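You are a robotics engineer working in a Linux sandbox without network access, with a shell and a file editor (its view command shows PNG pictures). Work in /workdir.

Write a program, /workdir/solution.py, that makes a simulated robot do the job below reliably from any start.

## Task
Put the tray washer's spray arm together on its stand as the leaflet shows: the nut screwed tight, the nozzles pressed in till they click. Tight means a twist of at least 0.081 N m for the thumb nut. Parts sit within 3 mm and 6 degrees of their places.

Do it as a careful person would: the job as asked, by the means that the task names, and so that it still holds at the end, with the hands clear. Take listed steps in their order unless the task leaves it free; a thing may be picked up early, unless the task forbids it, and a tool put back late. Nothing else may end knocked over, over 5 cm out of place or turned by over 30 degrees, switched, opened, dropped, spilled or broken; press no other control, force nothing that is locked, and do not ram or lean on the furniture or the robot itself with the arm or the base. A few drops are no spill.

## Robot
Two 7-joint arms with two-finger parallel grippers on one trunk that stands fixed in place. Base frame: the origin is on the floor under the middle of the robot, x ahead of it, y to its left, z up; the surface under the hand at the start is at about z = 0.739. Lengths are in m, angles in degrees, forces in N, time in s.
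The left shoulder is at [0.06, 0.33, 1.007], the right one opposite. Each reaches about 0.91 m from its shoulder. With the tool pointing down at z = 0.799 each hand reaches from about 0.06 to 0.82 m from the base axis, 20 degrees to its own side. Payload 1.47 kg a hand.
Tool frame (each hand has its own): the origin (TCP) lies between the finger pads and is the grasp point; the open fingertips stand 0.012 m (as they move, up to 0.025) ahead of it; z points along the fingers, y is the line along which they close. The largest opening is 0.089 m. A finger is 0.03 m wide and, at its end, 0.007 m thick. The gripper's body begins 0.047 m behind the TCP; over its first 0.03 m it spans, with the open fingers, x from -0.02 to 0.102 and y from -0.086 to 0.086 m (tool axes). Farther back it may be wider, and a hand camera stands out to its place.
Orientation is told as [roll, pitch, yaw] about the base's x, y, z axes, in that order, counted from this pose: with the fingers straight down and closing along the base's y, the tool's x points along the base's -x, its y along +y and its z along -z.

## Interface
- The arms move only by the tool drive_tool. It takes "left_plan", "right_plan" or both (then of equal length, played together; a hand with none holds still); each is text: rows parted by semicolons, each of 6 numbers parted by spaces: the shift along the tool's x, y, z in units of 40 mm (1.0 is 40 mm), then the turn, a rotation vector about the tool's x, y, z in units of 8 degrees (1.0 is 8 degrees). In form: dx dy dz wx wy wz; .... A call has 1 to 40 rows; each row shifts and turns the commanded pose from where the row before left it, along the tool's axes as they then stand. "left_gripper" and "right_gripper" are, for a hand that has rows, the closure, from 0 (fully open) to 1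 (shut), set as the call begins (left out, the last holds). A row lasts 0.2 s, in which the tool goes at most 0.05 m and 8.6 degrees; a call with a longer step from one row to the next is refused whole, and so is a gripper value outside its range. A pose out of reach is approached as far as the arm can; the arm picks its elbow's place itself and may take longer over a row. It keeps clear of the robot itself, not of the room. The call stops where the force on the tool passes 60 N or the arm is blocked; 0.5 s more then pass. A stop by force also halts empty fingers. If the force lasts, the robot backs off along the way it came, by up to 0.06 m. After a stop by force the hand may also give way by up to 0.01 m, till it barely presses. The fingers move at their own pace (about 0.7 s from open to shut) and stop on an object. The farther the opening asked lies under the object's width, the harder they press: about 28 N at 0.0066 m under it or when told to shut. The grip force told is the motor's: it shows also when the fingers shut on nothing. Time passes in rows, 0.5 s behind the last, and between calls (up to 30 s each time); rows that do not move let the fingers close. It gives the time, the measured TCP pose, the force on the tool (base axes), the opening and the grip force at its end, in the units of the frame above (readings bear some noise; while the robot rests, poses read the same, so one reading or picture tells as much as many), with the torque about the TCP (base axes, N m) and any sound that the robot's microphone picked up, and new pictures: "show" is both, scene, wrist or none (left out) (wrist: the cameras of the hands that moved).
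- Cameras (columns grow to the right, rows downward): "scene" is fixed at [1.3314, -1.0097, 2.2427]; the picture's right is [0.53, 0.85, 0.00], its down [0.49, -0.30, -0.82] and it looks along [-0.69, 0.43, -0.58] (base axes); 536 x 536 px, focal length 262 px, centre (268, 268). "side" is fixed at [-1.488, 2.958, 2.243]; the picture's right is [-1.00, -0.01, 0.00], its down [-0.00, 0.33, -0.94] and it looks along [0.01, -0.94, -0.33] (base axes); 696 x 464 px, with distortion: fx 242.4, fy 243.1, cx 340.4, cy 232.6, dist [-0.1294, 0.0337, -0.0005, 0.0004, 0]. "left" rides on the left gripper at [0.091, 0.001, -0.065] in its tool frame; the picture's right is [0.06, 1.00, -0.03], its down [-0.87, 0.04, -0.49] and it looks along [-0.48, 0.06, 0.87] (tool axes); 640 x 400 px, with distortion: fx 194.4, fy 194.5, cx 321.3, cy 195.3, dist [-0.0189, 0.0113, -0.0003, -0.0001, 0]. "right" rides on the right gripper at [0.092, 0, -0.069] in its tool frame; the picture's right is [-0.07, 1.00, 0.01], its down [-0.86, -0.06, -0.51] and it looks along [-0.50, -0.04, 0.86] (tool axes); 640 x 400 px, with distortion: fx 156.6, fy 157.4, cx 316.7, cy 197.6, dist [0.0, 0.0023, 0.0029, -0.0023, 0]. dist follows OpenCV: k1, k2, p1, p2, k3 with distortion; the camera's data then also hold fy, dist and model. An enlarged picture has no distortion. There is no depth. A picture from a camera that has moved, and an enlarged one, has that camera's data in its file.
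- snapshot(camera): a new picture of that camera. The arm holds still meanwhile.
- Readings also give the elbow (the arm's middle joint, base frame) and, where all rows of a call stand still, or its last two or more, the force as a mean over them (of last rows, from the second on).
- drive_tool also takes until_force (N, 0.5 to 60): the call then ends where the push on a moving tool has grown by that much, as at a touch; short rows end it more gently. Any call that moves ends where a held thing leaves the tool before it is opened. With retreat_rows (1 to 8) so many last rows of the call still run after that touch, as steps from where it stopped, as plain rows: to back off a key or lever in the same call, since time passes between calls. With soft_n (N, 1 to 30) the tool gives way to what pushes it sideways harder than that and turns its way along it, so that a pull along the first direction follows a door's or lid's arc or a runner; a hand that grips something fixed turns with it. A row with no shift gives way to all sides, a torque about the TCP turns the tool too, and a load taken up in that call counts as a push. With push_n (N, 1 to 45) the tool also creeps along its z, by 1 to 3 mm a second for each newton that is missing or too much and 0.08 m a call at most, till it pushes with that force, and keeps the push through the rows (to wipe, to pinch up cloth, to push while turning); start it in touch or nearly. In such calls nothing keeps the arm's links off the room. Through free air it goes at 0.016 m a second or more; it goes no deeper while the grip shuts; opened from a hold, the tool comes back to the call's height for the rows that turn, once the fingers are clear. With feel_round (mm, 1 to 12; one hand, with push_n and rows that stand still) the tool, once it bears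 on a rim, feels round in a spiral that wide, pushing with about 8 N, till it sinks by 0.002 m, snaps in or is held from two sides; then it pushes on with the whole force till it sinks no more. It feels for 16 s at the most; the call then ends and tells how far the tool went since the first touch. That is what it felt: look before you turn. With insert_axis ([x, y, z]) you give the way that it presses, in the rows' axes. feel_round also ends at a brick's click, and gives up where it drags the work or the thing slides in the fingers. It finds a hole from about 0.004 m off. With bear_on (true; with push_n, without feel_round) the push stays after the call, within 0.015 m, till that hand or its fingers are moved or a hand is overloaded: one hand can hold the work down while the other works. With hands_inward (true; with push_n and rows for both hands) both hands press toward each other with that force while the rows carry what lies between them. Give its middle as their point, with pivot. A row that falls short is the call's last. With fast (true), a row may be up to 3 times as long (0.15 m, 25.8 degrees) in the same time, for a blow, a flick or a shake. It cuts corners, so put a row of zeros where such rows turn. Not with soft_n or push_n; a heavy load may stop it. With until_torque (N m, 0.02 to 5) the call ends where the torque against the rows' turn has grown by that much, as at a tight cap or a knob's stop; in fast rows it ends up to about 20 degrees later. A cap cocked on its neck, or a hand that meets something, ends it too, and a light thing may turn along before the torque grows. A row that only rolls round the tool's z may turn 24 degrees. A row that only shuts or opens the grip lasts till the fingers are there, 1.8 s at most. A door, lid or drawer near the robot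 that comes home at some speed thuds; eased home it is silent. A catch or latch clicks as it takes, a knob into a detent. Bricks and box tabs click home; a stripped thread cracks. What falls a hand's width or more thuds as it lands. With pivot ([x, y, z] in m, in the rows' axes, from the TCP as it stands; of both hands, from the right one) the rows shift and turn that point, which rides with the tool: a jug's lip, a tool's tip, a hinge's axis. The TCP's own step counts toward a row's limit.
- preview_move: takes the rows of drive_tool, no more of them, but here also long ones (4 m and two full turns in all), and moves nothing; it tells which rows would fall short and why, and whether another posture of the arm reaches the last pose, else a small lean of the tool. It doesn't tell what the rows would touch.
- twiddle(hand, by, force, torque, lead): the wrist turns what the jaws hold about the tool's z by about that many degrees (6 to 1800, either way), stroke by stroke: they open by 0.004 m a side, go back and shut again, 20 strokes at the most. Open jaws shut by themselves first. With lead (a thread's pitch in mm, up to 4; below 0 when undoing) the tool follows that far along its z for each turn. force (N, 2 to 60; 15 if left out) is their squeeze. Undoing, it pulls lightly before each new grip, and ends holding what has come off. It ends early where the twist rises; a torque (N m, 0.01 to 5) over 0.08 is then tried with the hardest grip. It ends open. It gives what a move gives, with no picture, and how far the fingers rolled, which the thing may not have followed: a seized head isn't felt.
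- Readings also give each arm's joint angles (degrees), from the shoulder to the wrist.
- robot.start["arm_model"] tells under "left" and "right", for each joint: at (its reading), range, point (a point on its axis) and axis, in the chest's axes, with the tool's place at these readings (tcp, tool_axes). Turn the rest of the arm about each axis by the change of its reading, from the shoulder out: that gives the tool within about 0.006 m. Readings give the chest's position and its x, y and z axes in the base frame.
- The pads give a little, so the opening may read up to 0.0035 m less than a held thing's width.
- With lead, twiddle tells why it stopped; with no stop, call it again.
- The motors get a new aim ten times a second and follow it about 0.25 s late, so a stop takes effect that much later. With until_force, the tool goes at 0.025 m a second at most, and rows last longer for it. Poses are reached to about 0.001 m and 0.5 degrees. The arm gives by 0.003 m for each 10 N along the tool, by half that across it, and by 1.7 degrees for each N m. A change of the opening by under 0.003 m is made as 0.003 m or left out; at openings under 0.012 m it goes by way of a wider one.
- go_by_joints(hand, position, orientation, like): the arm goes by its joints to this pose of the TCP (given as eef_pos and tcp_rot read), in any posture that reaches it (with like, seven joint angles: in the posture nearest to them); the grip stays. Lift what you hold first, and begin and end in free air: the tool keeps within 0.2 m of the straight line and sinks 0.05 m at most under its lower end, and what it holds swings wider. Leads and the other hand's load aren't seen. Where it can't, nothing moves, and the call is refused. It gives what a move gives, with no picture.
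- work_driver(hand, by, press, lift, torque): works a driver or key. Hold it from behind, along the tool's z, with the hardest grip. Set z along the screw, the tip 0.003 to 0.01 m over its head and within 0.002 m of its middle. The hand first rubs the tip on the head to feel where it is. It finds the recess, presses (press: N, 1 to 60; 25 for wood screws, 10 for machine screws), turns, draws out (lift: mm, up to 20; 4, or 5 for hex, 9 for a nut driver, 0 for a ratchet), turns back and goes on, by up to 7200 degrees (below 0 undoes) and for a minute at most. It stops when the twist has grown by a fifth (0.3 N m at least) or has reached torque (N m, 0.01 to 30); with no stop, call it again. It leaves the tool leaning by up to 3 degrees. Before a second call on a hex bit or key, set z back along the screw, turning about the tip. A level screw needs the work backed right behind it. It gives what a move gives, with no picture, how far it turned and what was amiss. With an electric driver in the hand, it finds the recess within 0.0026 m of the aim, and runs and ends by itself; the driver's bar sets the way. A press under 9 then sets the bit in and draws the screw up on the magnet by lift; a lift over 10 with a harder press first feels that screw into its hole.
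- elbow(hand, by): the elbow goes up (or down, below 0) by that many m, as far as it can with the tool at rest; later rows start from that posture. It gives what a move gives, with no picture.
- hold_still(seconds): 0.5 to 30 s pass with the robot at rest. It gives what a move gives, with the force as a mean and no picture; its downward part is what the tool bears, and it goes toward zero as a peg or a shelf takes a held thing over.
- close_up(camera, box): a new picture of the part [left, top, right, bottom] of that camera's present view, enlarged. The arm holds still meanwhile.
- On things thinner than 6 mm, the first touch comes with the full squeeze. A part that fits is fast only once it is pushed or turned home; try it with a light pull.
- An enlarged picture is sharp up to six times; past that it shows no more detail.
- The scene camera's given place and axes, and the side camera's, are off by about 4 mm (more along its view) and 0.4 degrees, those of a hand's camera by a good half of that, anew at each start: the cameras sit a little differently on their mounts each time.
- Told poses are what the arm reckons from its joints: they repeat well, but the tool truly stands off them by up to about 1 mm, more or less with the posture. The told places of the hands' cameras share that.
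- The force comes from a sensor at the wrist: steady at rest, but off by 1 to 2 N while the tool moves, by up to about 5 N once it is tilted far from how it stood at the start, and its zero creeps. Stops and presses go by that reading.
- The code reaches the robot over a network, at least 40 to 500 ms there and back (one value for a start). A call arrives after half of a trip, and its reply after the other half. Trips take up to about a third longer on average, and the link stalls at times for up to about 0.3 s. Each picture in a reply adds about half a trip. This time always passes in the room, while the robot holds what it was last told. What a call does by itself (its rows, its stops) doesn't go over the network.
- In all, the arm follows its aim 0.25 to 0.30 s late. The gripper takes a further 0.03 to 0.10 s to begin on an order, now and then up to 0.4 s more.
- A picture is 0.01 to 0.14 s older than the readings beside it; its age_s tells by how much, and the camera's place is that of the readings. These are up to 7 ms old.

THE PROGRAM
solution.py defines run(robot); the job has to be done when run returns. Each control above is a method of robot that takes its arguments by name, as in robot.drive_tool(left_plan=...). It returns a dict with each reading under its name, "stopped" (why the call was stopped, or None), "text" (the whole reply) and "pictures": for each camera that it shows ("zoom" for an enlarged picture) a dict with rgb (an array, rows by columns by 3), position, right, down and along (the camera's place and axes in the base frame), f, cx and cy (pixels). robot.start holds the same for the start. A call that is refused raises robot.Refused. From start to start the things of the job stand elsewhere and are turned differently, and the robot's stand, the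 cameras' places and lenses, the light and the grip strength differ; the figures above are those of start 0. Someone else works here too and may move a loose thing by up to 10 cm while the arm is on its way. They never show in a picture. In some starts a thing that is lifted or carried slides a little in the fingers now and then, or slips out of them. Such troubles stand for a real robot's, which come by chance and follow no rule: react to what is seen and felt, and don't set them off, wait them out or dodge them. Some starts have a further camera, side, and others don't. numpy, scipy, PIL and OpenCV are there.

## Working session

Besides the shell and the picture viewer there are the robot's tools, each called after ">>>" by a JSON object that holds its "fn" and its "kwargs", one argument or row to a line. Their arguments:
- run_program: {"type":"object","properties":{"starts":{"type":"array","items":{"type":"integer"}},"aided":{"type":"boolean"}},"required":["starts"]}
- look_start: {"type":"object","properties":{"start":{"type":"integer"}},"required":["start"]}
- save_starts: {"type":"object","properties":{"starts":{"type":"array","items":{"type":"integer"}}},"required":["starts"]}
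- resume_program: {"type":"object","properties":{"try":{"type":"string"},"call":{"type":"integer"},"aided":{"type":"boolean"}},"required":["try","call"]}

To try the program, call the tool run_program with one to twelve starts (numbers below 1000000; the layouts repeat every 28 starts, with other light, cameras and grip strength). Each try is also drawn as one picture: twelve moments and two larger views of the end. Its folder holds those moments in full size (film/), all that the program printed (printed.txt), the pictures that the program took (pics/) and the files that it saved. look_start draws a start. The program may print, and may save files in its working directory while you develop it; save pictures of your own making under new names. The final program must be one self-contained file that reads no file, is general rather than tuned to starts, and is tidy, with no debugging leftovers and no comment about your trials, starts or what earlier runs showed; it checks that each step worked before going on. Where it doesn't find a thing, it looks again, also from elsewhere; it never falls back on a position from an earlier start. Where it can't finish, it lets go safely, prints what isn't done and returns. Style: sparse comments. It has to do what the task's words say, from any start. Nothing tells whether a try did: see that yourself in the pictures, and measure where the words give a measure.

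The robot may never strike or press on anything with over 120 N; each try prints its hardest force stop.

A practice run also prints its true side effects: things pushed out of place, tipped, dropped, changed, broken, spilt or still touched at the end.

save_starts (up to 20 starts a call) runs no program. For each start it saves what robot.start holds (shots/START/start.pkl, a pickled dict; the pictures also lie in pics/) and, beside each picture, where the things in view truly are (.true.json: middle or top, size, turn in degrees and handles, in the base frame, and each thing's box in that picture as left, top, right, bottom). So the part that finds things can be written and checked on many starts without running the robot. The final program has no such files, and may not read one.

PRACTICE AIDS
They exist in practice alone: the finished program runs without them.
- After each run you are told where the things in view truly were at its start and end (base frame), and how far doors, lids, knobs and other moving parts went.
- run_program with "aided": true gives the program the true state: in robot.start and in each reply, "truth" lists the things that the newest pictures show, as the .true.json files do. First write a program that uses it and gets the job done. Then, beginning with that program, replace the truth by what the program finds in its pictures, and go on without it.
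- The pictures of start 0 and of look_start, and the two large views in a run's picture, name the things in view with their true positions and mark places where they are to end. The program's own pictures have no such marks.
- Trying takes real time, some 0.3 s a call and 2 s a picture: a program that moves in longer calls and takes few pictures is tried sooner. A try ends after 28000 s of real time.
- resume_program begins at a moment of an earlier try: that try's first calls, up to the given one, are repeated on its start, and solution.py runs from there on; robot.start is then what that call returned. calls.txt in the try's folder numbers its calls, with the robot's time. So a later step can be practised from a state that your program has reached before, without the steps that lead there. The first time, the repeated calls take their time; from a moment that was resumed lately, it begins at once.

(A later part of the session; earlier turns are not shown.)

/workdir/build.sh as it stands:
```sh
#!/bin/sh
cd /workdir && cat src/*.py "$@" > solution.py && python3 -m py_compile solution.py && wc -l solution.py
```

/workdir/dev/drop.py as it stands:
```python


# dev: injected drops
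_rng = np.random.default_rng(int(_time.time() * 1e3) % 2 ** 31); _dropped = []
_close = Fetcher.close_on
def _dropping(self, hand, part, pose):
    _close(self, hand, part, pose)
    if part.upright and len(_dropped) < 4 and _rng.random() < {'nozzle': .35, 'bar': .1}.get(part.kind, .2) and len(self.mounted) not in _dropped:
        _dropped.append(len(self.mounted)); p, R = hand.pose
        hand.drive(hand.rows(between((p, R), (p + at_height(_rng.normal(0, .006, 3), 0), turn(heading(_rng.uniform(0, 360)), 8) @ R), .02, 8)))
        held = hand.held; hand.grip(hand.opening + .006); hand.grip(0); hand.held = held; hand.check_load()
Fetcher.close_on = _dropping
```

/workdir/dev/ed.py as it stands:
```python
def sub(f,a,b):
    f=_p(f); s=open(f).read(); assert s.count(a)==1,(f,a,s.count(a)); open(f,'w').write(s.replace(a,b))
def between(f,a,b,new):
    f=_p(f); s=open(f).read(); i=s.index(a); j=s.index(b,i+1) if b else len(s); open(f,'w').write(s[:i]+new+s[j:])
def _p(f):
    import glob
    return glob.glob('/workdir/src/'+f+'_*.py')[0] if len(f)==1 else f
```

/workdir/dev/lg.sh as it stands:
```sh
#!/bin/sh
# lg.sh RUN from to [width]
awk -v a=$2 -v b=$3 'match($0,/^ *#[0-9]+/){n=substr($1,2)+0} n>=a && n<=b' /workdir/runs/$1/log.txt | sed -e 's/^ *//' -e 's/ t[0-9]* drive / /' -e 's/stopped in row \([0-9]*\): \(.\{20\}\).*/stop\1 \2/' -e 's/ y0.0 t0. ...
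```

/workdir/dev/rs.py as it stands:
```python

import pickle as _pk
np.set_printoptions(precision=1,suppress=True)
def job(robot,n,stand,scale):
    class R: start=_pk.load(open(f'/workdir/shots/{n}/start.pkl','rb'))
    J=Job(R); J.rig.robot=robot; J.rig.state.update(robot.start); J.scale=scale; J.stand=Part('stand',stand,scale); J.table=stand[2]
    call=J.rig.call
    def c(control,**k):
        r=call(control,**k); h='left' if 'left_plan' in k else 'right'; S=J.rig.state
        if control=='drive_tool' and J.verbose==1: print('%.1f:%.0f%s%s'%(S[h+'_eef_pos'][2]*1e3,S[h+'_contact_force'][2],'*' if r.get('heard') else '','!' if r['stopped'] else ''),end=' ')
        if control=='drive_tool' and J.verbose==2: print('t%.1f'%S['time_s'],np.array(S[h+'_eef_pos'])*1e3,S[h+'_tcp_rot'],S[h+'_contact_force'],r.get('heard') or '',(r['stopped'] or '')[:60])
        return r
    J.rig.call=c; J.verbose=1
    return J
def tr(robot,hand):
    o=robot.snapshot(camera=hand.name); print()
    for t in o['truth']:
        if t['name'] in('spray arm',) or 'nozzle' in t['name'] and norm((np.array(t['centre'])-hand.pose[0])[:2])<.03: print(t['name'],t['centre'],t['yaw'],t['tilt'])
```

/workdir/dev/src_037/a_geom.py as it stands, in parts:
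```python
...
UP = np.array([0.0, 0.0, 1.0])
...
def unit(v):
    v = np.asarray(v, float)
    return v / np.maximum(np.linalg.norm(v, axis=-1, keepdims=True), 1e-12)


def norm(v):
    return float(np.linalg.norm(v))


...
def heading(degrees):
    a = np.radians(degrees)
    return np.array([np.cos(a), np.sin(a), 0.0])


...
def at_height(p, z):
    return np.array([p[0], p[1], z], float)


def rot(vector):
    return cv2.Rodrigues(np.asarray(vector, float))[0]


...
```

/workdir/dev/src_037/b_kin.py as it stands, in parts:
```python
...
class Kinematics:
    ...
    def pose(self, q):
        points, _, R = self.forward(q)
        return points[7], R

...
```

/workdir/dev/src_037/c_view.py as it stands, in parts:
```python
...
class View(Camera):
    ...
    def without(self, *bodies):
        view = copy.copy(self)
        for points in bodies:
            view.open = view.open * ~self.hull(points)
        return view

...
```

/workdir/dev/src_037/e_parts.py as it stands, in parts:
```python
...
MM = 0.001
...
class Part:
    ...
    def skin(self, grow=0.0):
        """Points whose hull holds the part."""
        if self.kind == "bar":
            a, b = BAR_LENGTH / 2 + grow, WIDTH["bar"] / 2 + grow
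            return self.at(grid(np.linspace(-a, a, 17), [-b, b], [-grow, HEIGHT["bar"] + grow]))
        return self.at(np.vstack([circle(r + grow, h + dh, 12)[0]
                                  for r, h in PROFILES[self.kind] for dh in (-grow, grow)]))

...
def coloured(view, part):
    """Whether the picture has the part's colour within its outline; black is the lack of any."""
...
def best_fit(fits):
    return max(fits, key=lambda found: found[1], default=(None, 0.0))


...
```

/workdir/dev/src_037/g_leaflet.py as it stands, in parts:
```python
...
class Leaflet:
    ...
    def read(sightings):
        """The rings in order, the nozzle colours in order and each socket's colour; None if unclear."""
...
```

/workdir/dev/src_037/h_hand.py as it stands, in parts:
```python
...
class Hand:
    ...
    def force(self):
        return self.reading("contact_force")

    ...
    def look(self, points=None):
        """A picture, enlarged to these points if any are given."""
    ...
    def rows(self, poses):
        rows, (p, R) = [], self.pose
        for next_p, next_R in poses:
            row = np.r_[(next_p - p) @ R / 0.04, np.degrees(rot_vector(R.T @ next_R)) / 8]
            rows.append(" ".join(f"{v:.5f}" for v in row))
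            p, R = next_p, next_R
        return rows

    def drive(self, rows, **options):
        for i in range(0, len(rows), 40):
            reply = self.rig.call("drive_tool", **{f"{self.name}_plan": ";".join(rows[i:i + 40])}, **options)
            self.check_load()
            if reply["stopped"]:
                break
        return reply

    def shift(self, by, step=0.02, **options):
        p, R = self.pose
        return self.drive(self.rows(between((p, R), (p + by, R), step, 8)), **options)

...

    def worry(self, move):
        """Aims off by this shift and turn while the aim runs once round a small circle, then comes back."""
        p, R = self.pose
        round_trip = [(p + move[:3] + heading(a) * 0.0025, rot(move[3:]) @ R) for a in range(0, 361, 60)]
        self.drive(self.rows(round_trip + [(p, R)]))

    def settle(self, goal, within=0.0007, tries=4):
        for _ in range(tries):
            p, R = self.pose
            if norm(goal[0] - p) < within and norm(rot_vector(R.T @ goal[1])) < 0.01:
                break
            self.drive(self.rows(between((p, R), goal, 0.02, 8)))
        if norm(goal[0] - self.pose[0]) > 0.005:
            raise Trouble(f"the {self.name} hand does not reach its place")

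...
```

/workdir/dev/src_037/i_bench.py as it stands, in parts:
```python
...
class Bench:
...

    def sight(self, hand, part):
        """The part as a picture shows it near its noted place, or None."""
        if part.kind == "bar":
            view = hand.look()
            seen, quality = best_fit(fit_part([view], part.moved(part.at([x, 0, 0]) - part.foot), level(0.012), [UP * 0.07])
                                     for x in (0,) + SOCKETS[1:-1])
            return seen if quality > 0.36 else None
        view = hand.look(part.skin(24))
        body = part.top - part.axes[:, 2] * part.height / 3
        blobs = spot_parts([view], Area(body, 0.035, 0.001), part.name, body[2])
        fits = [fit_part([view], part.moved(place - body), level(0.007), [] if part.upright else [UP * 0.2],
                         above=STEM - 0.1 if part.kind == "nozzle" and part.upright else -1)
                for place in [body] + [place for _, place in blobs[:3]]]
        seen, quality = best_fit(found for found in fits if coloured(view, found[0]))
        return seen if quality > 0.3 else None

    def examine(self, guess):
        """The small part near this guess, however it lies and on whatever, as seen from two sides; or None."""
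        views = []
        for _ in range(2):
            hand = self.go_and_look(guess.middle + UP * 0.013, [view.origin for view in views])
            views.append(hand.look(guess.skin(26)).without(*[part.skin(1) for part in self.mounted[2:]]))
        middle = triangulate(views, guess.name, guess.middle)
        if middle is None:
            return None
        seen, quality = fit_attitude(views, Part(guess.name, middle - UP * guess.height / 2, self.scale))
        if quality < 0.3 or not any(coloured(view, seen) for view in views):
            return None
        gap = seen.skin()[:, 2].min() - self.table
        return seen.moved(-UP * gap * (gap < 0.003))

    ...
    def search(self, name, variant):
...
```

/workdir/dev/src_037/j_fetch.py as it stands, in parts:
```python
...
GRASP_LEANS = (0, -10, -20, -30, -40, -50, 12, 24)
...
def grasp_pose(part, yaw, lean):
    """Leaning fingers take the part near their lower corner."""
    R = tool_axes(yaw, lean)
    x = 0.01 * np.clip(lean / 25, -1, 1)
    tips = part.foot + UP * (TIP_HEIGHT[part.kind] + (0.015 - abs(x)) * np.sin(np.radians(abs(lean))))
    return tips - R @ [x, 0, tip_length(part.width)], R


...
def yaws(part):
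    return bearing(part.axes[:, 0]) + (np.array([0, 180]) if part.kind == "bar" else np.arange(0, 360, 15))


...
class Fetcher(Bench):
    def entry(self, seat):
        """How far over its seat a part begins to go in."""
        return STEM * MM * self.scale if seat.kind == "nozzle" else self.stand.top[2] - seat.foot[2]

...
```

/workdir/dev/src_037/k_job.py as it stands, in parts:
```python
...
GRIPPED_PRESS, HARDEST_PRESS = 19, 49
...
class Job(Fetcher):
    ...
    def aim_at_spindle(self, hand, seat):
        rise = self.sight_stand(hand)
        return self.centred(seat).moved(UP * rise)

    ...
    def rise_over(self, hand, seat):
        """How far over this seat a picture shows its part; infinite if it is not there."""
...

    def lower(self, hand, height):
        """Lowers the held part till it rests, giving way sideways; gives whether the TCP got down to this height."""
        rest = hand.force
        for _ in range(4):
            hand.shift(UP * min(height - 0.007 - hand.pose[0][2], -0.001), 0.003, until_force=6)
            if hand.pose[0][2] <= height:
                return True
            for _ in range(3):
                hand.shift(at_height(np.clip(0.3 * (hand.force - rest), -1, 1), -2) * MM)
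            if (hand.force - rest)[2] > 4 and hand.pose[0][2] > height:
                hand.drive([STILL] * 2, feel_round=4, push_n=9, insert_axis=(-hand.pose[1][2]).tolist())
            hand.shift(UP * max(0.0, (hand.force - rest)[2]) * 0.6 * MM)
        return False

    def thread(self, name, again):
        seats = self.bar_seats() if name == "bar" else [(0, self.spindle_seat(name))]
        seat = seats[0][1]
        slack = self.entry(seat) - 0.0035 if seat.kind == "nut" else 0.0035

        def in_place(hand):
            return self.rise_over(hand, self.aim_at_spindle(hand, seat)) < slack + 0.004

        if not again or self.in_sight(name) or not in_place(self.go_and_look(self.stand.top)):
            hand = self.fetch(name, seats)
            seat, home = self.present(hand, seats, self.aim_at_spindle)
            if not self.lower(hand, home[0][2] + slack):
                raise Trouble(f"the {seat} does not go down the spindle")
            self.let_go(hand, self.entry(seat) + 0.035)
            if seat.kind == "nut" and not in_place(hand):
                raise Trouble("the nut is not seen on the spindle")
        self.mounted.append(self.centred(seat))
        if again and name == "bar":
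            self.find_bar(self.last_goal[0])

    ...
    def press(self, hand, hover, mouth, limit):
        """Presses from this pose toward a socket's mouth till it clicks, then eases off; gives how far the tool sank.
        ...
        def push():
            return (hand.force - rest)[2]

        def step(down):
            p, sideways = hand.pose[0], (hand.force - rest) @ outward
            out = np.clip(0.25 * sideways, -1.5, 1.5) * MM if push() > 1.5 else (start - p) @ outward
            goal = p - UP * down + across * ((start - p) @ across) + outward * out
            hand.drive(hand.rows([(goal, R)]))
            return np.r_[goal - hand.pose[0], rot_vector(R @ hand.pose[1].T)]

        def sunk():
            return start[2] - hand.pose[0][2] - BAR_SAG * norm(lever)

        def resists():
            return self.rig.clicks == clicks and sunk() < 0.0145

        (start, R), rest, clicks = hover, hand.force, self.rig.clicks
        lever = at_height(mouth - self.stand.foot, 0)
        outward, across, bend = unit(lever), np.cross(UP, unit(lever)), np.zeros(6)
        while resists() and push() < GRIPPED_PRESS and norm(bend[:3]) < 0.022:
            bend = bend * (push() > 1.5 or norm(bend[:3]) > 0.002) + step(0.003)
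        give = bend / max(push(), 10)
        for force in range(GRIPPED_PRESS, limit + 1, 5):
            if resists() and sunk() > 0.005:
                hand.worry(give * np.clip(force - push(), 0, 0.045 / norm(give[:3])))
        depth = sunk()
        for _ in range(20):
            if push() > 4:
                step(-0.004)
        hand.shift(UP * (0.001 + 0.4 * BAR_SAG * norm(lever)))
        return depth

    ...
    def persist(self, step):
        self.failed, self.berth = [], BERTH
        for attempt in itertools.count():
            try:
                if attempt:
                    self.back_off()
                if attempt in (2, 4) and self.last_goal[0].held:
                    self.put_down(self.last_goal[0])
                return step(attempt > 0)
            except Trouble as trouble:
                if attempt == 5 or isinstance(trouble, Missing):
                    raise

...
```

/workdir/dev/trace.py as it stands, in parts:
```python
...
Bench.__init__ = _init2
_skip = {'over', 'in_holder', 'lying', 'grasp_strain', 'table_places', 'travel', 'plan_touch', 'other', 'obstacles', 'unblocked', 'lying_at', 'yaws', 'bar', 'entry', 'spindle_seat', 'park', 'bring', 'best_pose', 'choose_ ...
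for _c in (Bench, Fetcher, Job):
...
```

```bash
cd /workdir && sh dev/lg.sh 037_start21 293 316 140 | grep -v 'travel\|go_by\|^> '; echo; sh dev/lg.sh 037_start21 438 467 140 | grep -v 'travel\|go_by\|^> '
```

```text
#293 l until_force=6 p[687.2 342 778.1] r[-0 0 -60] F[0.1 -0.4 -0.4] w31.6 T0.02 
#294 l gripper=1 p[687.1 342.1 778.4] r[-0 0 -60] F[-0.2 -0.3 -0.3] w17.5 T0.02 
#295 l  p[687.7 342.7 834.2] r[-0 0 -60] F[0.1 -0.4 -0.6] w17.5 T0.01 
= fetch left 
#296 close_up l
fit <blue [687.5 343 808.2] y-60.0 t0.1 err[0.5 -0 0.2] tt0> q0.60 
fit <blue [687.4 343.2 808.4] y-60.0 t0.5 err[0.4 0.2 0.4] tt0> q0.59 
#300 close_up l
fit <bar [578.2 104.9 795.4] y128.8 t0.0 err[0.2 -0.1 1.4] tt0> q0.51 
fit <bar [578.2 105 795.4] y128.8 t0.0 err[0.2 -0 1.4] tt0> q0.51 
= aim_at_socket <blue [607.6 68.4 807.5] y128.8 t0.0> 
#301 close_up l
fit <blue [606.6 68.2 842.2] y128.9 t0.2 err[-0.4 0.2 1.2] tt0> q0.57 
fit <blue [606.6 68.2 842.2] y128.9 t0.2 err[-0.4 0.2 1.2] tt0> q0.56 
#302 l  p[607.1 69.1 846.6] r[0 -0 129] F[0 -0.6 -0.5] w17.5 T0.02 
= present (<blue [607.1 68.8 807.5] y129.0 t0.0>, ([607.4 69.2 833.1] y129 l0)) 
#303 l  p[607.4 69.1 843] r[0 -0 129] F[0 -0.8 -0.4] w17.5 T0.02 
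#304 l  p[607.7 69 840.9] r[-0 -0 129] F[-0.1 -0.5 1.3] w17.5 T0.02 
#305 l  p[608.4 69.3 839.6] r[0 0 129] F[-0.5 0.1 2.8] w17.5 T0.02 
#306 l  p[608.7 69.1 839.2] r[0 0 129] F[-1.4 0.7 7.2] w17.5 T0.02 
#307 l  p[608.1 68.8 839.1] r[-0 0 129] F[-1.4 1.9 10.7] w17.5 T0.01 
#308 l  p[608.1 68.9 838.8] r[0 0 129] F[-0.8 1 13.1] w17.5 T0.01 
#309 l  p[608 69.1 838.7] r[0 0 129] F[-3.9 2.7 17.8] w17.5 T0.01 
#310 l  p[608 69.2 838.6] r[-0 0 129] F[-4.3 2.9 21.2] w17.5 T0.03 
#311 l  p[606.9 69.1 836.1] r[0 0 129] F[2.5 -0.8 10.3] w17.5 T-0.01 
#312 l  p[606.2 68.5 836.3] r[-0 -0 129] F[4 -2.3 5.6] w17.5 T-0.03 
#313 l  p[605.8 68.4 837] r[0 -0 129] F[3.3 -3.9 2.1] w17.5 T0.0 
#314 l  p[605.6 68.6 838.2] r[0 -0 129] F[2.4 -2.6 0.9] w17.5 T-0.01 
= press 0.00479 
#315 close_up l
fit <blue [605.7 67.9 812.5] y129.0 t0.9 err[-0.3 -0.1 0.5] tt1> q0.58 
fit <blue [605.7 67.9 812.6] y129.0 t0.9 err[-0.3 -0.1 0.6] tt1> q0.57 
!! insert Trouble('the blue nozzle missed its socket')
#316 l until_force=15 p[605.3 70.3 866.1] r[0 -1 129] F[0.3 -0.8 -0.7] w17.5 T0.02 

#439 close_up l
fit <bar [575.9 105.3 795.4] y126.5 t0.0 err[-0.1 0.3 1.4] tt0> q0.60 
fit <bar [576 105.4 795.4] y126.4 t0.0 err[-0 0.4 1.4] tt0> q0.61 
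= aim_at_socket <blue [631.7 29.8 807.5] y126.5 t0.0> 
#440 close_up l
fit <blue [626.4 34.3 841.9] y-38.8 t0.1 err[0.4 0.3 0.9] tt0> q0.57 
fit <blue [626.4 34.3 842] y-38.8 t0.3 err[0.4 0.3 1] tt0> q0.56 
#441 l  p[631.7 29.1 849.7] r[0 10 141] F[0 -0.7 -0.2] w17.5 T0.04 
#442 l  p[630.9 31.5 849.6] r[-0 10 141] F[0.2 -0.8 -0.6] w17.5 T0.03 
#443 l  p[631.2 30.3 850.7] r[0 10 141] F[0.2 -0.6 -0.4] w17.5 T0.03 
#444 l  p[631.5 30.1 849] r[0 10 141] F[0.2 -0.6 -0.4] w17.5 T0.03 
= present (<blue [631.8 30.2 807.5] y126.2 t0.0>, ([631.2 30.4 836] y141 l-10)) 
#445 l  p[631.6 30.3 846.1] r[0 10 141] F[0.2 -0.7 -0.5] w17.5 T0.03 
#446 l  p[631 30.1 843.5] r[0 10 141] F[0.3 -0.7 0.1] w17.5 T0.03 
#447 l  p[630.6 30.8 840.8] r[-0 10 141] F[0.6 -1.2 0.9] w17.5 T0.04 
#448 l  p[631.6 30.5 839.3] r[-0 10 141] F[-1 -0.3 4.1] w17.5 T0.04 
#449 l  p[632.2 30.5 838.3] r[0 10 141] F[-0.7 0.2 7] w17.5 T0.04 
#450 l  p[632.3 30.3 837.9] r[0 10 141] F[-1.4 1.1 9.9] w17.5 T0.04 
#451 l  p[632 30.4 837.1] r[-0 10 141] F[-0.4 0.5 11.8] w17.5 T0.03 
#452 l  p[631.2 30.4 835.4] r[0 10 141] F[0.4 1.2 12.7] w17.5 T0.0 
#453 l  p[631.3 30.1 835.1] r[0 10 141] F[-2.4 1.8 16.8] w17.5 T0.05 
#454 l  p[632 29.7 834.3] r[-0 10 141] F[-1.9 1.3 19.5] w17.5 T0.05 
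#455 l  p[632.6 28.3 833.5] r[-0 11 141] F[0.5 -1 16.5] w17.5 T0.01 
#456 l  p[632.2 28 833.8] r[0 10 141] F[3.4 -2.5 11.9] w17.5 T-0.01 
#457 l  p[631.7 27.7 834.1] r[0 10 141] F[3 -3.6 7.7] w17.5 T0.01 
#458 l  p[631.7 27.8 834.6] r[0 10 141] F[1.3 -3.4 4.5] w17.5 T0.08 
#459 l  p[631.9 28.5 835.3] r[0 10 141] F[2 -3.1 0.9] w17.5 T0.03 
#460 l  p[631.6 28.8 838.5] r[0 10 142] F[1.1 -2.8 0.5] w17.5 T0.07 
= press 0.00929 
#461 close_up l
fit <blue [629.7 30.7 806.2] y-38.5 t0.2 err[-2.3 1.7 -3.8] tt8> q0.43 
fit <blue [631.7 28.8 811.1] y-38.6 t8.1 err[-0.3 -0.2 1.1] tt8> q0.54 
#462 l gripper=0.646 p[631.5 30.2 837.7] r[-0 9 142] F[0.2 -0.7 -0.5] w31.3 T0.03 
#463 l  p[631.2 30.6 888.3] r[-0 10 142] F[0.4 -0.6 -0.7] w31.3 T0.02 
= insert left 
= plan_push (left, ([632.2 30.5 845.3] y141 l0), None) 
#464 l gripper=0.663 p[631.3 30.5 887.9] r[-0 9 142] F[0.4 -0.6 -0.8] w31.3 T0.03 
#466 close_up l
fit <blue [632.6 28.7 811.5] y126.5 t0.0 err[0.6 -0.3 0.5] tt7> q0.42 
fit <blue [632.6 28.7 811.5] y126.5 t0.0 err[0.6 -0.3 0.5] tt7> q0.42 
fit <blue [606.3 65 811.5] y126.5 t0.0 err[3.3 -3 5.5] tt0> q0.51 
fit <blue [664.6 42.8 811.5] y126.5 t0.0> q0.12 
!! push_home Trouble('the blue nozzle does not stand in its socket')
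#467 l gripper=0.494 p[631.9 30.5 884.8] r[-0 -0 142] F[0.2 -0.7 -0.5] w45.1 T0.02 
```

```bash
cd /workdir && cat > dev/pz.py <<'E'
import re,sys
for run in sys.argv[1:]:
    t=open(f'/workdir/runs/{run}/log.txt').read(); print(run)
    for blk in t.split('> press_in')[1:]:
        line=blk.split('\n')[0].split()[1]
        for b in blk.split('> press ')[1:]:
            hd=b.split('\n')[0]; b,rest=b.split('= press')[:2] if '= press' in b else (b,' x'); tp=None; fm=0; w=0; ev=''
            for m in re.finditer(r'#(\d+) t(\d+).* F\[\S+ \S+ (\S+)\] w(\S+)(.*)',b):
                if tp is None: n=m[1]
                elif int(m[2])-tp>=2: w+=1
                tp=int(m[2]); fm=max(fm,float(m[3]))
                if 'stopped' in m[5]: ev+='!'
                if 'snap' in m[5]: ev+='*'; break
            g=re.search(r'y(\S+) l(\S+)\)',hd)
            line+=f" | #{n} {hd[0]}{'T' if hd.endswith('49') else 'g'} y{g[1]} l{g[2]} F{fm:.0f} w{w}{ev} s{rest.split()[0]}"
        print(' ',line)
E
python3 dev/pz.py 037_start44 037_start19 037_start34;  sh dev/lg.sh 037_start44 268 292 140 | grep '^#'
```

```text
037_start44
  -47.7 | #242 lg y150 l-20 F20 w1 s0.0144 | #269 rT y-150 l-20 F20 w8 s0.00856
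  -47.7 | #309 lT y167 l-30 F20 w4* s0.0133
  47.7 | #354 lg y119 l-10 F21 w1 s0.0136 | #379 lT y119 l-10 F19 w7 s0.00945
  47.7 | #416 lT y164 l-10 F22 w7 s0.00972
  47.7 | #455 lT y66 l0 F19 w4* s0.0133
  -95.4 | #491 rg y-145 l-20 F20 w1 s0.0104 | #518 rT y-145 l-30 F19 w7 s0.00873
  -95.4 | #561 rT y167 l-30 F20 w5* s0.0122
  95.4 | #605 rg y-148 l-20 F20 w1 s0.00797 | #633 lT y167 l0 F20 w7* s0.0136
  -143 | #675 rg y-148 l-30 F20 w1 s0.0117 | #711 rT y-148 l-30 F20 w7 s0.00963
  -143 | #815 rg y-14 l24 F20 w0 s0.0153 | #850 rT y-135 l-30 F20 w7* s0.0132
  143 | #900 lg y120 l-10 F19 w1 s0.0109 | #932 lT y120 l0 F20 w5* s0.0136
037_start19
  -47.7 | #231 lg y70 l-0 F19 w1 s0.0127 | #256 lT y70 l0 F20 w4* s0.0124
  47.7 | #297 lg y66 l-0 F19 w1 s0.0129 | #322 lT y66 l0 F20 w3* s0.0126
  -95.4 | #364 lg y70 l0 F19 w1 s0.012 | #389 lT y70 l0 F19 w3* s0.0131
  95.4 | #438 lg y69 l-10 F20 w1 s0.0103 | #463 lT y69 l0 F20 w3* s0.013
  -143 | #502 lg y71 l0 F18 w1 s0.0153 | #537 rT y-155 l0 F22 w5* s0.0136
  143 | #580 lg y-109 l-0 F18 w1 s0.0152 | #614 lT y-109 l0 F20 w4* s0.0133
037_start34
  -47.7 | #240 lg y110 l0 F19 w0* s0.0128
  47.7 | #278 lg y108 l-0 F19 w1 s0.00957 | #300 lT y108 l0 F18 w0* s0.0114
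  -95.4 | #336 rg y-68 l-0 F22 w1 s0.00972 | #361 rT y-68 l0 F23 w3* s0.013
  95.4 | #397 lg y109 l-0 F22 w1 s0.00964 | #422 lT y109 l0 F19 w2* s0.0121
  -143 | #457 rg y-69 l-10 F20 w1 s0.0101 | #487 rT y-54 l0 F21 w2* s0.0129
  143 | #529 lg y109 l-0 F19 w1 s0.0092 | #559 lT y109 l0 F20 w5* s0.013
#268 r  p[767.7 -8.3 866.1] r[0 20 -150] F[-0.3 -0.2 0.2] w0.0 T-0.01 
#269 r  p[767.7 -8.6 863.3] r[-0 20 -150] F[-0.2 0.1 0.4] w0.0 T-0.03 
#270 r  p[767.8 -8.4 860.6] r[0 20 -150] F[-0.7 0.3 0.4] w0.0 T-0.05 
#271 r  p[767.9 -8.8 858.4] r[0 20 -150] F[-0.6 0 0.9] w0.0 T-0.04 
#272 r  p[768.6 -8.8 857.5] r[-0 20 -150] F[-0.3 -0.6 3.4] w0.0 T-0.03 
#273 r  p[769.1 -8.5 857.3] r[-0 20 -150] F[-0.4 -0.8 5.9] w0.0 T-0.01 
#274 r  p[768.2 -8.8 857.1] r[0 20 -150] F[0.4 -0.3 8.6] w0.0 T-0.02 
#275 r  p[768.7 -8.9 857] r[0 20 -150] F[-0.8 -0.8 10.7] w0.0 T-0.03 
#276 r  p[768.7 -9.2 856.9] r[-0 20 -150] F[0.7 -0.1 12.7] w0.0 T-0.05 
#277 r  p[769 -9 856.7] r[0 20 -150] F[-0.5 -0.9 15.3] w0.0 T0.0 
#278 r  p[769.2 -8.7 856.7] r[0 20 -150] F[-0.7 -0.3 17.8] w0.0 T-0.02 
#279 r  p[768.1 -9.5 856.4] r[-0 20 -150] F[-0.2 -1 20.1] w0.0 T-0.01 
#280 r  p[768.2 -10 855.5] r[0 20 -150] F[-0.3 -0.9 20] w0.0 T-0.03 
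#281 r  p[767.5 -9.8 855.1] r[-0 20 -150] F[-1.2 -1 19.5] w0.0 T-0.01 
#282 r  p[767.8 -9.4 854.9] r[0 20 -150] F[-1.1 -1.4 19.3] w0.0 T0.04 
#283 r  p[767.9 -9.4 854.9] r[0 20 -150] F[-1.4 -1 19.5] w0.0 T0.0 
#284 r  p[768 -9.5 854.8] r[0 20 -150] F[-1.3 -1.4 19.7] w0.0 T0.03 
#285 r  p[767.9 -9.5 854.7] r[0 20 -150] F[-0.9 -0.9 19.3] w0.0 T0.0 
#286 r  p[768 -9.4 854.7] r[0 20 -150] F[0.1 -0.7 19.4] w0.0 T0.05 
#287 r  p[768 -9.9 855] r[-0 20 -150] F[-0.3 -0.3 15.8] w0.0 T0.01 
#288 r  p[767.9 -9.6 855.2] r[0 20 -150] F[0.4 -0.2 12] w0.0 T-0.05 
#289 r  p[767.5 -9.9 855.4] r[-0 19 -150] F[0.6 0.4 8.7] w0.0 T-0.04 
#290 r  p[767.2 -9.8 855.6] r[0 20 -150] F[-0.5 -0.2 6.6] w0.0 T-0.01 
#291 r  p[767.3 -9.9 856.1] r[0 20 -150] F[-0.9 -0.7 3.1] w0.0 T-0.01 
#292 r  p[766.4 -9.6 856.7] r[0 20 -150] F[-0.1 -0.1 2] w0.0 T-0.03 
```

```bash
cd /workdir && python3 - <<'E'
exec(open('dev/ed.py').read())
between('k','    def lower(self','    def thread','''    def lower(self, hand, height):
        """Lowers the held part till it rests, giving way sideways or trying nearby; gives whether it got this low."""
        rest, (aim, R) = hand.force, hand.pose
        for aside in [np.zeros(3)] + [heading(angle) * 0.002 for angle in range(0, 360, 90)]:
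            hand.settle((at_height(aim + aside, hand.pose[0][2]), R), 0.001)
            for _ in range(3):
                hand.shift(UP * min(height - 0.007 - hand.pose[0][2], -0.001), 0.003, until_force=6)
                if hand.pose[0][2] <= height:
                    return True
                for _ in range(3):
                    hand.shift(at_height(np.clip(0.3 * (hand.force - rest), -1, 1), -2) * MM)
                load = (hand.force - rest)[2]
                hand.shift(UP * max(0.0, load) * 0.6 * MM)
                if load > 4 and hand.pose[0][2] > height:
                    break
            hand.shift(UP * 0.005)
        return False

''')
sub('k','slack = self.entry(seat) - 0.0035 if','slack = self.entry(seat) - 0.002 if')
sub('k','''        def in_place(hand):
            return self.rise_over(hand, self.aim_at_spindle(hand, seat)) < slack + 0.004''','''        def in_place(hand):
            return self.rise_over(hand, self.aim_at_spindle(hand, seat)) < slack + 0.003''')
sub('j','[(abs(lean) / 7, grasp_pose(part, yaw, lean)) for yaw in yaws(part) for lean in GRASP_LEANS] \\\n            if','[(max(-lean / 7, lean ** 2 / 90), grasp_pose(part, yaw, lean))\n                  for yaw in yaws(part) for lean in GRASP_LEANS] if')
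sub('i','''        view = hand.look(part.skin(24))
        body''','''        view = self.look_closely(hand, part)
        body''')
sub('i','''            views.append(hand.look(guess.skin(26)).without(*[part.skin(1) for part in self.mounted[2:]]))
''','''            views.append(self.look_closely(hand, guess))
''')
sub('i','''    def sight(self, hand, part):''','''    def look_closely(self, hand, part):
        """An enlarged picture of a small part, less the mounted parts of its colour."""
        return hand.look(part.skin(24)).without(*[twin.skin(2) for twin in self.mounted if twin.name == part.name])

    def sight(self, hand, part):''')
sub('i','''        seen, quality = best_fit(found for found in fits if coloured(view, found[0]))
        return seen if quality > 0.3 else None
''','''        return best_fit((seen, quality - 5 * norm(seen.foot - part.foot))
                        for seen, quality in fits if quality > 0.3 and coloured(view, seen))[0]
''')
sub('dev/trace.py',"_skip = {'over',","_skip = {'over', 'look_closely',")
E
grep -n '^27[0-9] \|^26[89] ' runs/037_start44/calls.txt | cut -c1-200 | head -4
cat > dev/e1.py <<'E'
def run(robot):
    J=job(robot,44,[.740,.029,.737],1.0); J.verbose=0; h=J.hands[1]
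    p,R=h.pose; out=unit(at_height(p-J.stand.foot,0)); ac=np.cross(UP,out); M=[]
    def w(move):
        M.append(move)
        if len(M)<7: return
        for k in (2,3,4):
            p,R=h.pose; m=M[k]
            r=h.drive(h.rows([(p+m[:3],rot(m[3:])@R)]))
            print(k,m[:3]*1e3,'F out %.1f ac %.1f z %.1f'%(h.force@out,h.force@ac,h.force[2]),h.pose[0]*1e3,r['stopped'],r.get('heard'))
            if r['stopped'] or r.get('heard'): break
            q,Q=h.pose; h.drive(h.rows([(q-m[:3],rot(-m[3:])@Q)]))
        tr(robot,h); raise SystemExit
    h.worry=w; tr(robot,h)
    try: J.press(h,h.pose,np.array([.765,-.013,.83]),49)
    except SystemExit: pass
E
./build.sh dev/rs.py dev/e1.py
```

```text
268:268 372.9 s drive_tool
269:269 373.7 s drive_tool
270:270 374.5 s drive_tool
271:271 375.5 s drive_tool
2018 solution.py
```

>>> {"fn": "resume_program", "kwargs": {
  "try": "037_start44",
  "call": 268,
  "aided": true
}}

```text
start 44: the program ran to its end; ended at 385 s after 16 calls; force stops 0; side effects: wj nozzle1 is still touched; picture: runs/038_start44/film.png
truly, at the start (base frame, m): spindle stand middle [0.739, 0.03, 0.786], turned -93.0 degrees; yellow bearing ring middle [0.753, 0.309, 0.742], turned -105.0 degrees; black bearing ring middle [0.699, -0.26, 0.742], turned -118.0 degrees; spray arm middle [0.537, 0.162, 0.746], turned -111.0 degrees; red nozzle middle [0.597, -0.266, 0.757], turned -162.0 degrees; blue nozzle middle [0.598, -0.152, 0.757], turned 179.0 degrees; blue nozzle middle [0.621, -0.222, 0.757], turned -14.0 degrees; blue nozzle middle [0.645, -0.178, 0.757], turned 152.0 degrees; blue nozzle middle [0.55, -0.24, 0.757], turned 115.0 degrees; red nozzle middle [0.574, -0.196, 0.757], turned -78.0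 degrees; thumb nut middle [0.77, 0.238, 0.744], turned -89.0 degrees; nozzle holder middle [0.597, -0.209, 0.745], turned -119.0 degrees
truly, at the end (base frame, m): spindle stand middle [0.74, 0.03, 0.786], turned -93.0 degrees; yellow bearing ring middle [0.74, 0.03, 0.785], turned -44.0 degrees; black bearing ring middle [0.74, 0.029, 0.816], turned -14.0 degrees; spray arm middle [0.74, 0.03, 0.801], turned -61.0 degrees; red nozzle middle [0.597, -0.266, 0.757], turned -162.0 degrees; blue nozzle middle [0.765, -0.012, 0.815], turned -104.0 degrees; blue nozzle middle [0.621, -0.222, 0.757], turned -14.0 degrees; blue nozzle middle [0.645, -0.178, 0.757], turned 152.0 degrees; blue nozzle middle [0.55, -0.24, 0.757], turned 115.0 degrees; red nozzle middle [0.574, -0.196, 0.757], turned -78.0 degrees; thumb nut middle [0.74, 0.03, 0.829], turned -129.0 degrees; leaflet middle [1.009, 0.018, 0.86], turned -100.0 degrees; nozzle holder middle [0.597, -0.209, 0.745], turned -119.0 degrees

spray arm [0.74, 0.03, 0.8] -61.0 0
blue nozzle [0.764, -0.011, 0.818] -105.0 2
2 [-2.  -1.2 -9.3] F out -0.0 ac 1.0 z 26.9 [768.9  -8.7 855.8] None None
3 [ -3.2  -1.9 -14.7] F out 0.1 ac 0.1 z 3.2 [770.1  -8.5 856.9] stopped in row 1 (right hand): the arm was blocked; the commanded pose is now the measured one None

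spray arm [0.741, 0.03, 0.801] -61.0 3
blue nozzle [0.765, -0.012, 0.815] -104.0 6
```

```bash
cd /workdir && cat > dev/e1.py <<'E'
def run(robot):
    J=job(robot,44,[.740,.029,.737],1.0); J.verbose=1; h=J.hands[1]
    def w(move):
        p, R = h.pose
        h.drive(h.rows([(p + move[:3] + heading(a) * 0.003, rot(move[3:]) @ R) for a in range(0, 721, 45)] + [(p, R)]))
    h.worry=w
    print(J.press(h,h.pose,np.array([.765,-.013,.83]),49)); tr(robot,h)
E
./build.sh dev/rs.py dev/e1.py
```

```text
2009 solution.py
```

>>> {"fn": "resume_program", "kwargs": {
  "try": "037_start44",
  "call": 268,
  "aided": true
}}

```text
start 44: the program ran to its end; ended at 399 s after 20 calls; force stops 0; side effects: wj nozzle1 is still touched; picture: runs/039_start44/film.png
truly, at the start (base frame, m): spindle stand middle [0.739, 0.03, 0.786], turned -93.0 degrees; yellow bearing ring middle [0.753, 0.309, 0.742], turned -105.0 degrees; black bearing ring middle [0.699, -0.26, 0.742], turned -118.0 degrees; spray arm middle [0.537, 0.162, 0.746], turned -111.0 degrees; red nozzle middle [0.597, -0.266, 0.757], turned -162.0 degrees; blue nozzle middle [0.598, -0.152, 0.757], turned 179.0 degrees; blue nozzle middle [0.621, -0.222, 0.757], turned -14.0 degrees; blue nozzle middle [0.645, -0.178, 0.757], turned 152.0 degrees; blue nozzle middle [0.55, -0.24, 0.757], turned 115.0 degrees; red nozzle middle [0.574, -0.196, 0.757], turned -78.0 degrees; thumb nut middle [0.77, 0.238, 0.744], turned -89.0 degrees; nozzle holder middle [0.597, -0.209, 0.745], turned -119.0 degrees
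truly, at the end (base frame, m): spindle stand middle [0.74, 0.03, 0.786], turned -93.0 degrees; black bearing ring middle [0.74, 0.03, 0.815], turned -14.0 degrees; spray arm middle [0.74, 0.03, 0.801], turned -62.0 degrees; red nozzle middle [0.597, -0.266, 0.757], turned -162.0 degrees; blue nozzle middle [0.763, -0.013, 0.811], turned -104.0 degrees; blue nozzle middle [0.621, -0.222, 0.757], turned -14.0 degrees; blue nozzle middle [0.645, -0.178, 0.757], turned 152.0 degrees; blue nozzle middle [0.55, -0.24, 0.757], turned 115.0 degrees; red nozzle middle [0.574, -0.196, 0.757], turned -78.0 degrees; thumb nut middle [0.74, 0.03, 0.829], turned -129.0 degrees; leaflet middle [1.009, 0.018, 0.86], turned -100.0 degrees; nozzle holder middle [0.597, -0.209, 0.745], turned -119.0 degrees
863.0:0 860.7:0 858.5:1 857.7:3 857.3:6 857.4:7 857.1:10 857.0:13 856.9:15 856.6:18 856.4:20 855.5:20 855.1:19 851.0:16* 851.2:12 851.5:10 851.7:6 852.0:4 853.2:2 0.01153419517704501

spray arm [0.74, 0.03, 0.801] -62.0 1
blue nozzle [0.763, -0.013, 0.811] -104.0 1
```

```bash
cd /workdir && cat > dev/e1.py <<'E'
def run(robot):
    J=job(robot,44,[.740,.029,.737],1.0); J.verbose=1; h=J.hands[1]; n=[0]
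    def w(move):
        p, R = h.pose; n[0]+=1
        if n[0]>=6: print(h.drive(h.rows([(p + move[:3] + heading(a) * 0.003, rot(move[3:]) @ R) for a in range(0, 721, 45)] + [(p, R)]))['stopped'])
    h.worry=w
    print(J.press(h,h.pose,np.array([.765,-.013,.83]),49)); tr(robot,h)
E
./build.sh dev/rs.py dev/e1.py
```

```text
2009 solution.py
```

>>> {"fn": "resume_program", "kwargs": {
  "try": "037_start44",
  "call": 268,
  "aided": true
}}

```text
start 44: the program ran to its end; ended at 390 s after 18 calls; force stops 0; side effects: wj nozzle1 is still touched; picture: runs/040_start44/film.png
truly, at the start (base frame, m): spindle stand middle [0.739, 0.03, 0.786], turned -93.0 degrees; yellow bearing ring middle [0.753, 0.309, 0.742], turned -105.0 degrees; black bearing ring middle [0.699, -0.26, 0.742], turned -118.0 degrees; spray arm middle [0.537, 0.162, 0.746], turned -111.0 degrees; red nozzle middle [0.597, -0.266, 0.757], turned -162.0 degrees; blue nozzle middle [0.598, -0.152, 0.757], turned 179.0 degrees; blue nozzle middle [0.621, -0.222, 0.757], turned -14.0 degrees; blue nozzle middle [0.645, -0.178, 0.757], turned 152.0 degrees; blue nozzle middle [0.55, -0.24, 0.757], turned 115.0 degrees; red nozzle middle [0.574, -0.196, 0.757], turned -78.0 degrees; thumb nut middle [0.77, 0.238, 0.744], turned -89.0 degrees; nozzle holder middle [0.597, -0.209, 0.745], turned -119.0 degrees
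truly, at the end (base frame, m): spindle stand middle [0.74, 0.03, 0.786], turned -93.0 degrees; black bearing ring middle [0.74, 0.029, 0.815], turned -14.0 degrees; spray arm middle [0.74, 0.03, 0.801], turned -62.0 degrees; red nozzle middle [0.597, -0.266, 0.757], turned -162.0 degrees; blue nozzle middle [0.762, -0.013, 0.811], turned -106.0 degrees; blue nozzle middle [0.621, -0.222, 0.757], turned -14.0 degrees; blue nozzle middle [0.645, -0.178, 0.757], turned 152.0 degrees; blue nozzle middle [0.55, -0.24, 0.757], turned 115.0 degrees; red nozzle middle [0.574, -0.196, 0.757], turned -78.0 degrees; thumb nut middle [0.74, 0.03, 0.829], turned -129.0 degrees; leaflet middle [1.009, 0.018, 0.86], turned -100.0 degrees; nozzle holder middle [0.597, -0.209, 0.745], turned -119.0 degrees
863.0:0 860.7:0 858.5:1 857.7:3 857.3:6 857.4:7 857.1:10 857.0:13 856.9:15 856.6:18 856.4:20 851.2:16* None
851.4:13 851.5:10 851.7:6 852.1:3 852.7:2 0.011334195177045031

spray arm [0.74, 0.03, 0.801] -62.0 2
blue nozzle [0.762, -0.013, 0.811] -106.0 1
```

```bash
cd /workdir && python3 - <<'E'
exec(open('dev/ed.py').read())
between('h','    def worry(','    def settle','''    def worry(self, move, laps):
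        """Aims off by this shift and turn while the aim runs round a small circle, then comes back."""
        p, R = self.pose
        circling = [(p + move[:3] + heading(a) * 0.0028, rot(move[3:]) @ R) for a in range(0, 360 * laps + 1, 45)]
        self.drive(self.rows(circling + [(p, R)]))

''')
between('k','        for force in range(GRIPPED_PRESS','        hand.shift(UP * (0.001 + 0.4','''        for force in range(GRIPPED_PRESS, limit + 1, 5):
            if resists() and sunk() > 0.004:
                hand.worry(give * np.clip(force - push(), 0, 0.045 / norm(give[:3])), 1 + (force > GRIPPED_PRESS))
        depth = sunk()
        for _ in range(20):
            if push() > 4:
                step(-0.004)
                depth = max(depth, sunk())
''')
sub('k','attempt == 5 or','attempt == 7 or')
sub('k','attempt in (2, 4) and','attempt in (2, 4, 6) and')
E
grep -h -A12 '> push_home red' runs/037*/log.txt | grep '= plan_push' | cut -c1-130; ./build.sh dev/trace.py dev/drop.py
```

```text
  = plan_push (right, ([603.2 -167.3 860.8] y-164 l0), ([599.6 104.3 848.4] y-179 l0)) 
  = plan_push (left, ([598.5 129 860.8] y-104 l0), ([603.5 -142.6 848.4] y-179 l0)) 
  = plan_push (right, ([602.8 -85.5 854.4] y-155 l0), ([689.2 157.3 842.6] y160 l0)) 
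  = plan_push (left, ([694.9 180.1 854.4] y-109 l0), ([612.4 -64.1 842.6] y161 l0)) 
  = plan_push (right, ([661.8 -6.2 845.3] y-158 l0), ([505 199 833.5] y37 l0)) 
  = plan_push (left, ([491.3 218.1 845.3] y127 l0), ([647.1 12.1 833.5] y-143 l0)) 
  = plan_push (right, ([646.9 -213.8 852.6] y116 l0), ([528.7 26.1 840.4] y-154 l0)) 
  = plan_push (left, ([520.2 49 852.6] y115 l0), ([634.3 -192.9 840.4] y-155 l0)) 
  = plan_push (right, ([500.7 -211.9 852.2] y-164 l0), ([627.3 14.8 840.4] y151 l0)) 
  = plan_push (right, ([623.1 -205.8 858] y-54 l0), ([528.4 44.6 845.8] y-159 l0)) 
  = plan_push (left, ([524.3 69 858] y109 l0), ([610.7 -184.4 845.8] y-161 l0)) 
  = plan_push (right, ([817.6 -93.9 854.3] y-148 l-30), ([676.9 132.8 837.9] y-148 l0)) 
  = plan_push (right, ([814.1 -95.7 854.3] y-135 l-30), ([679.5 134.6 837.9] y-150 l0)) 
  = plan_push (left, ([667.1 155.4 850.2] y120 l0), ([806.5 -72.2 841.6] y-150 l-20)) 
2087 solution.py
```

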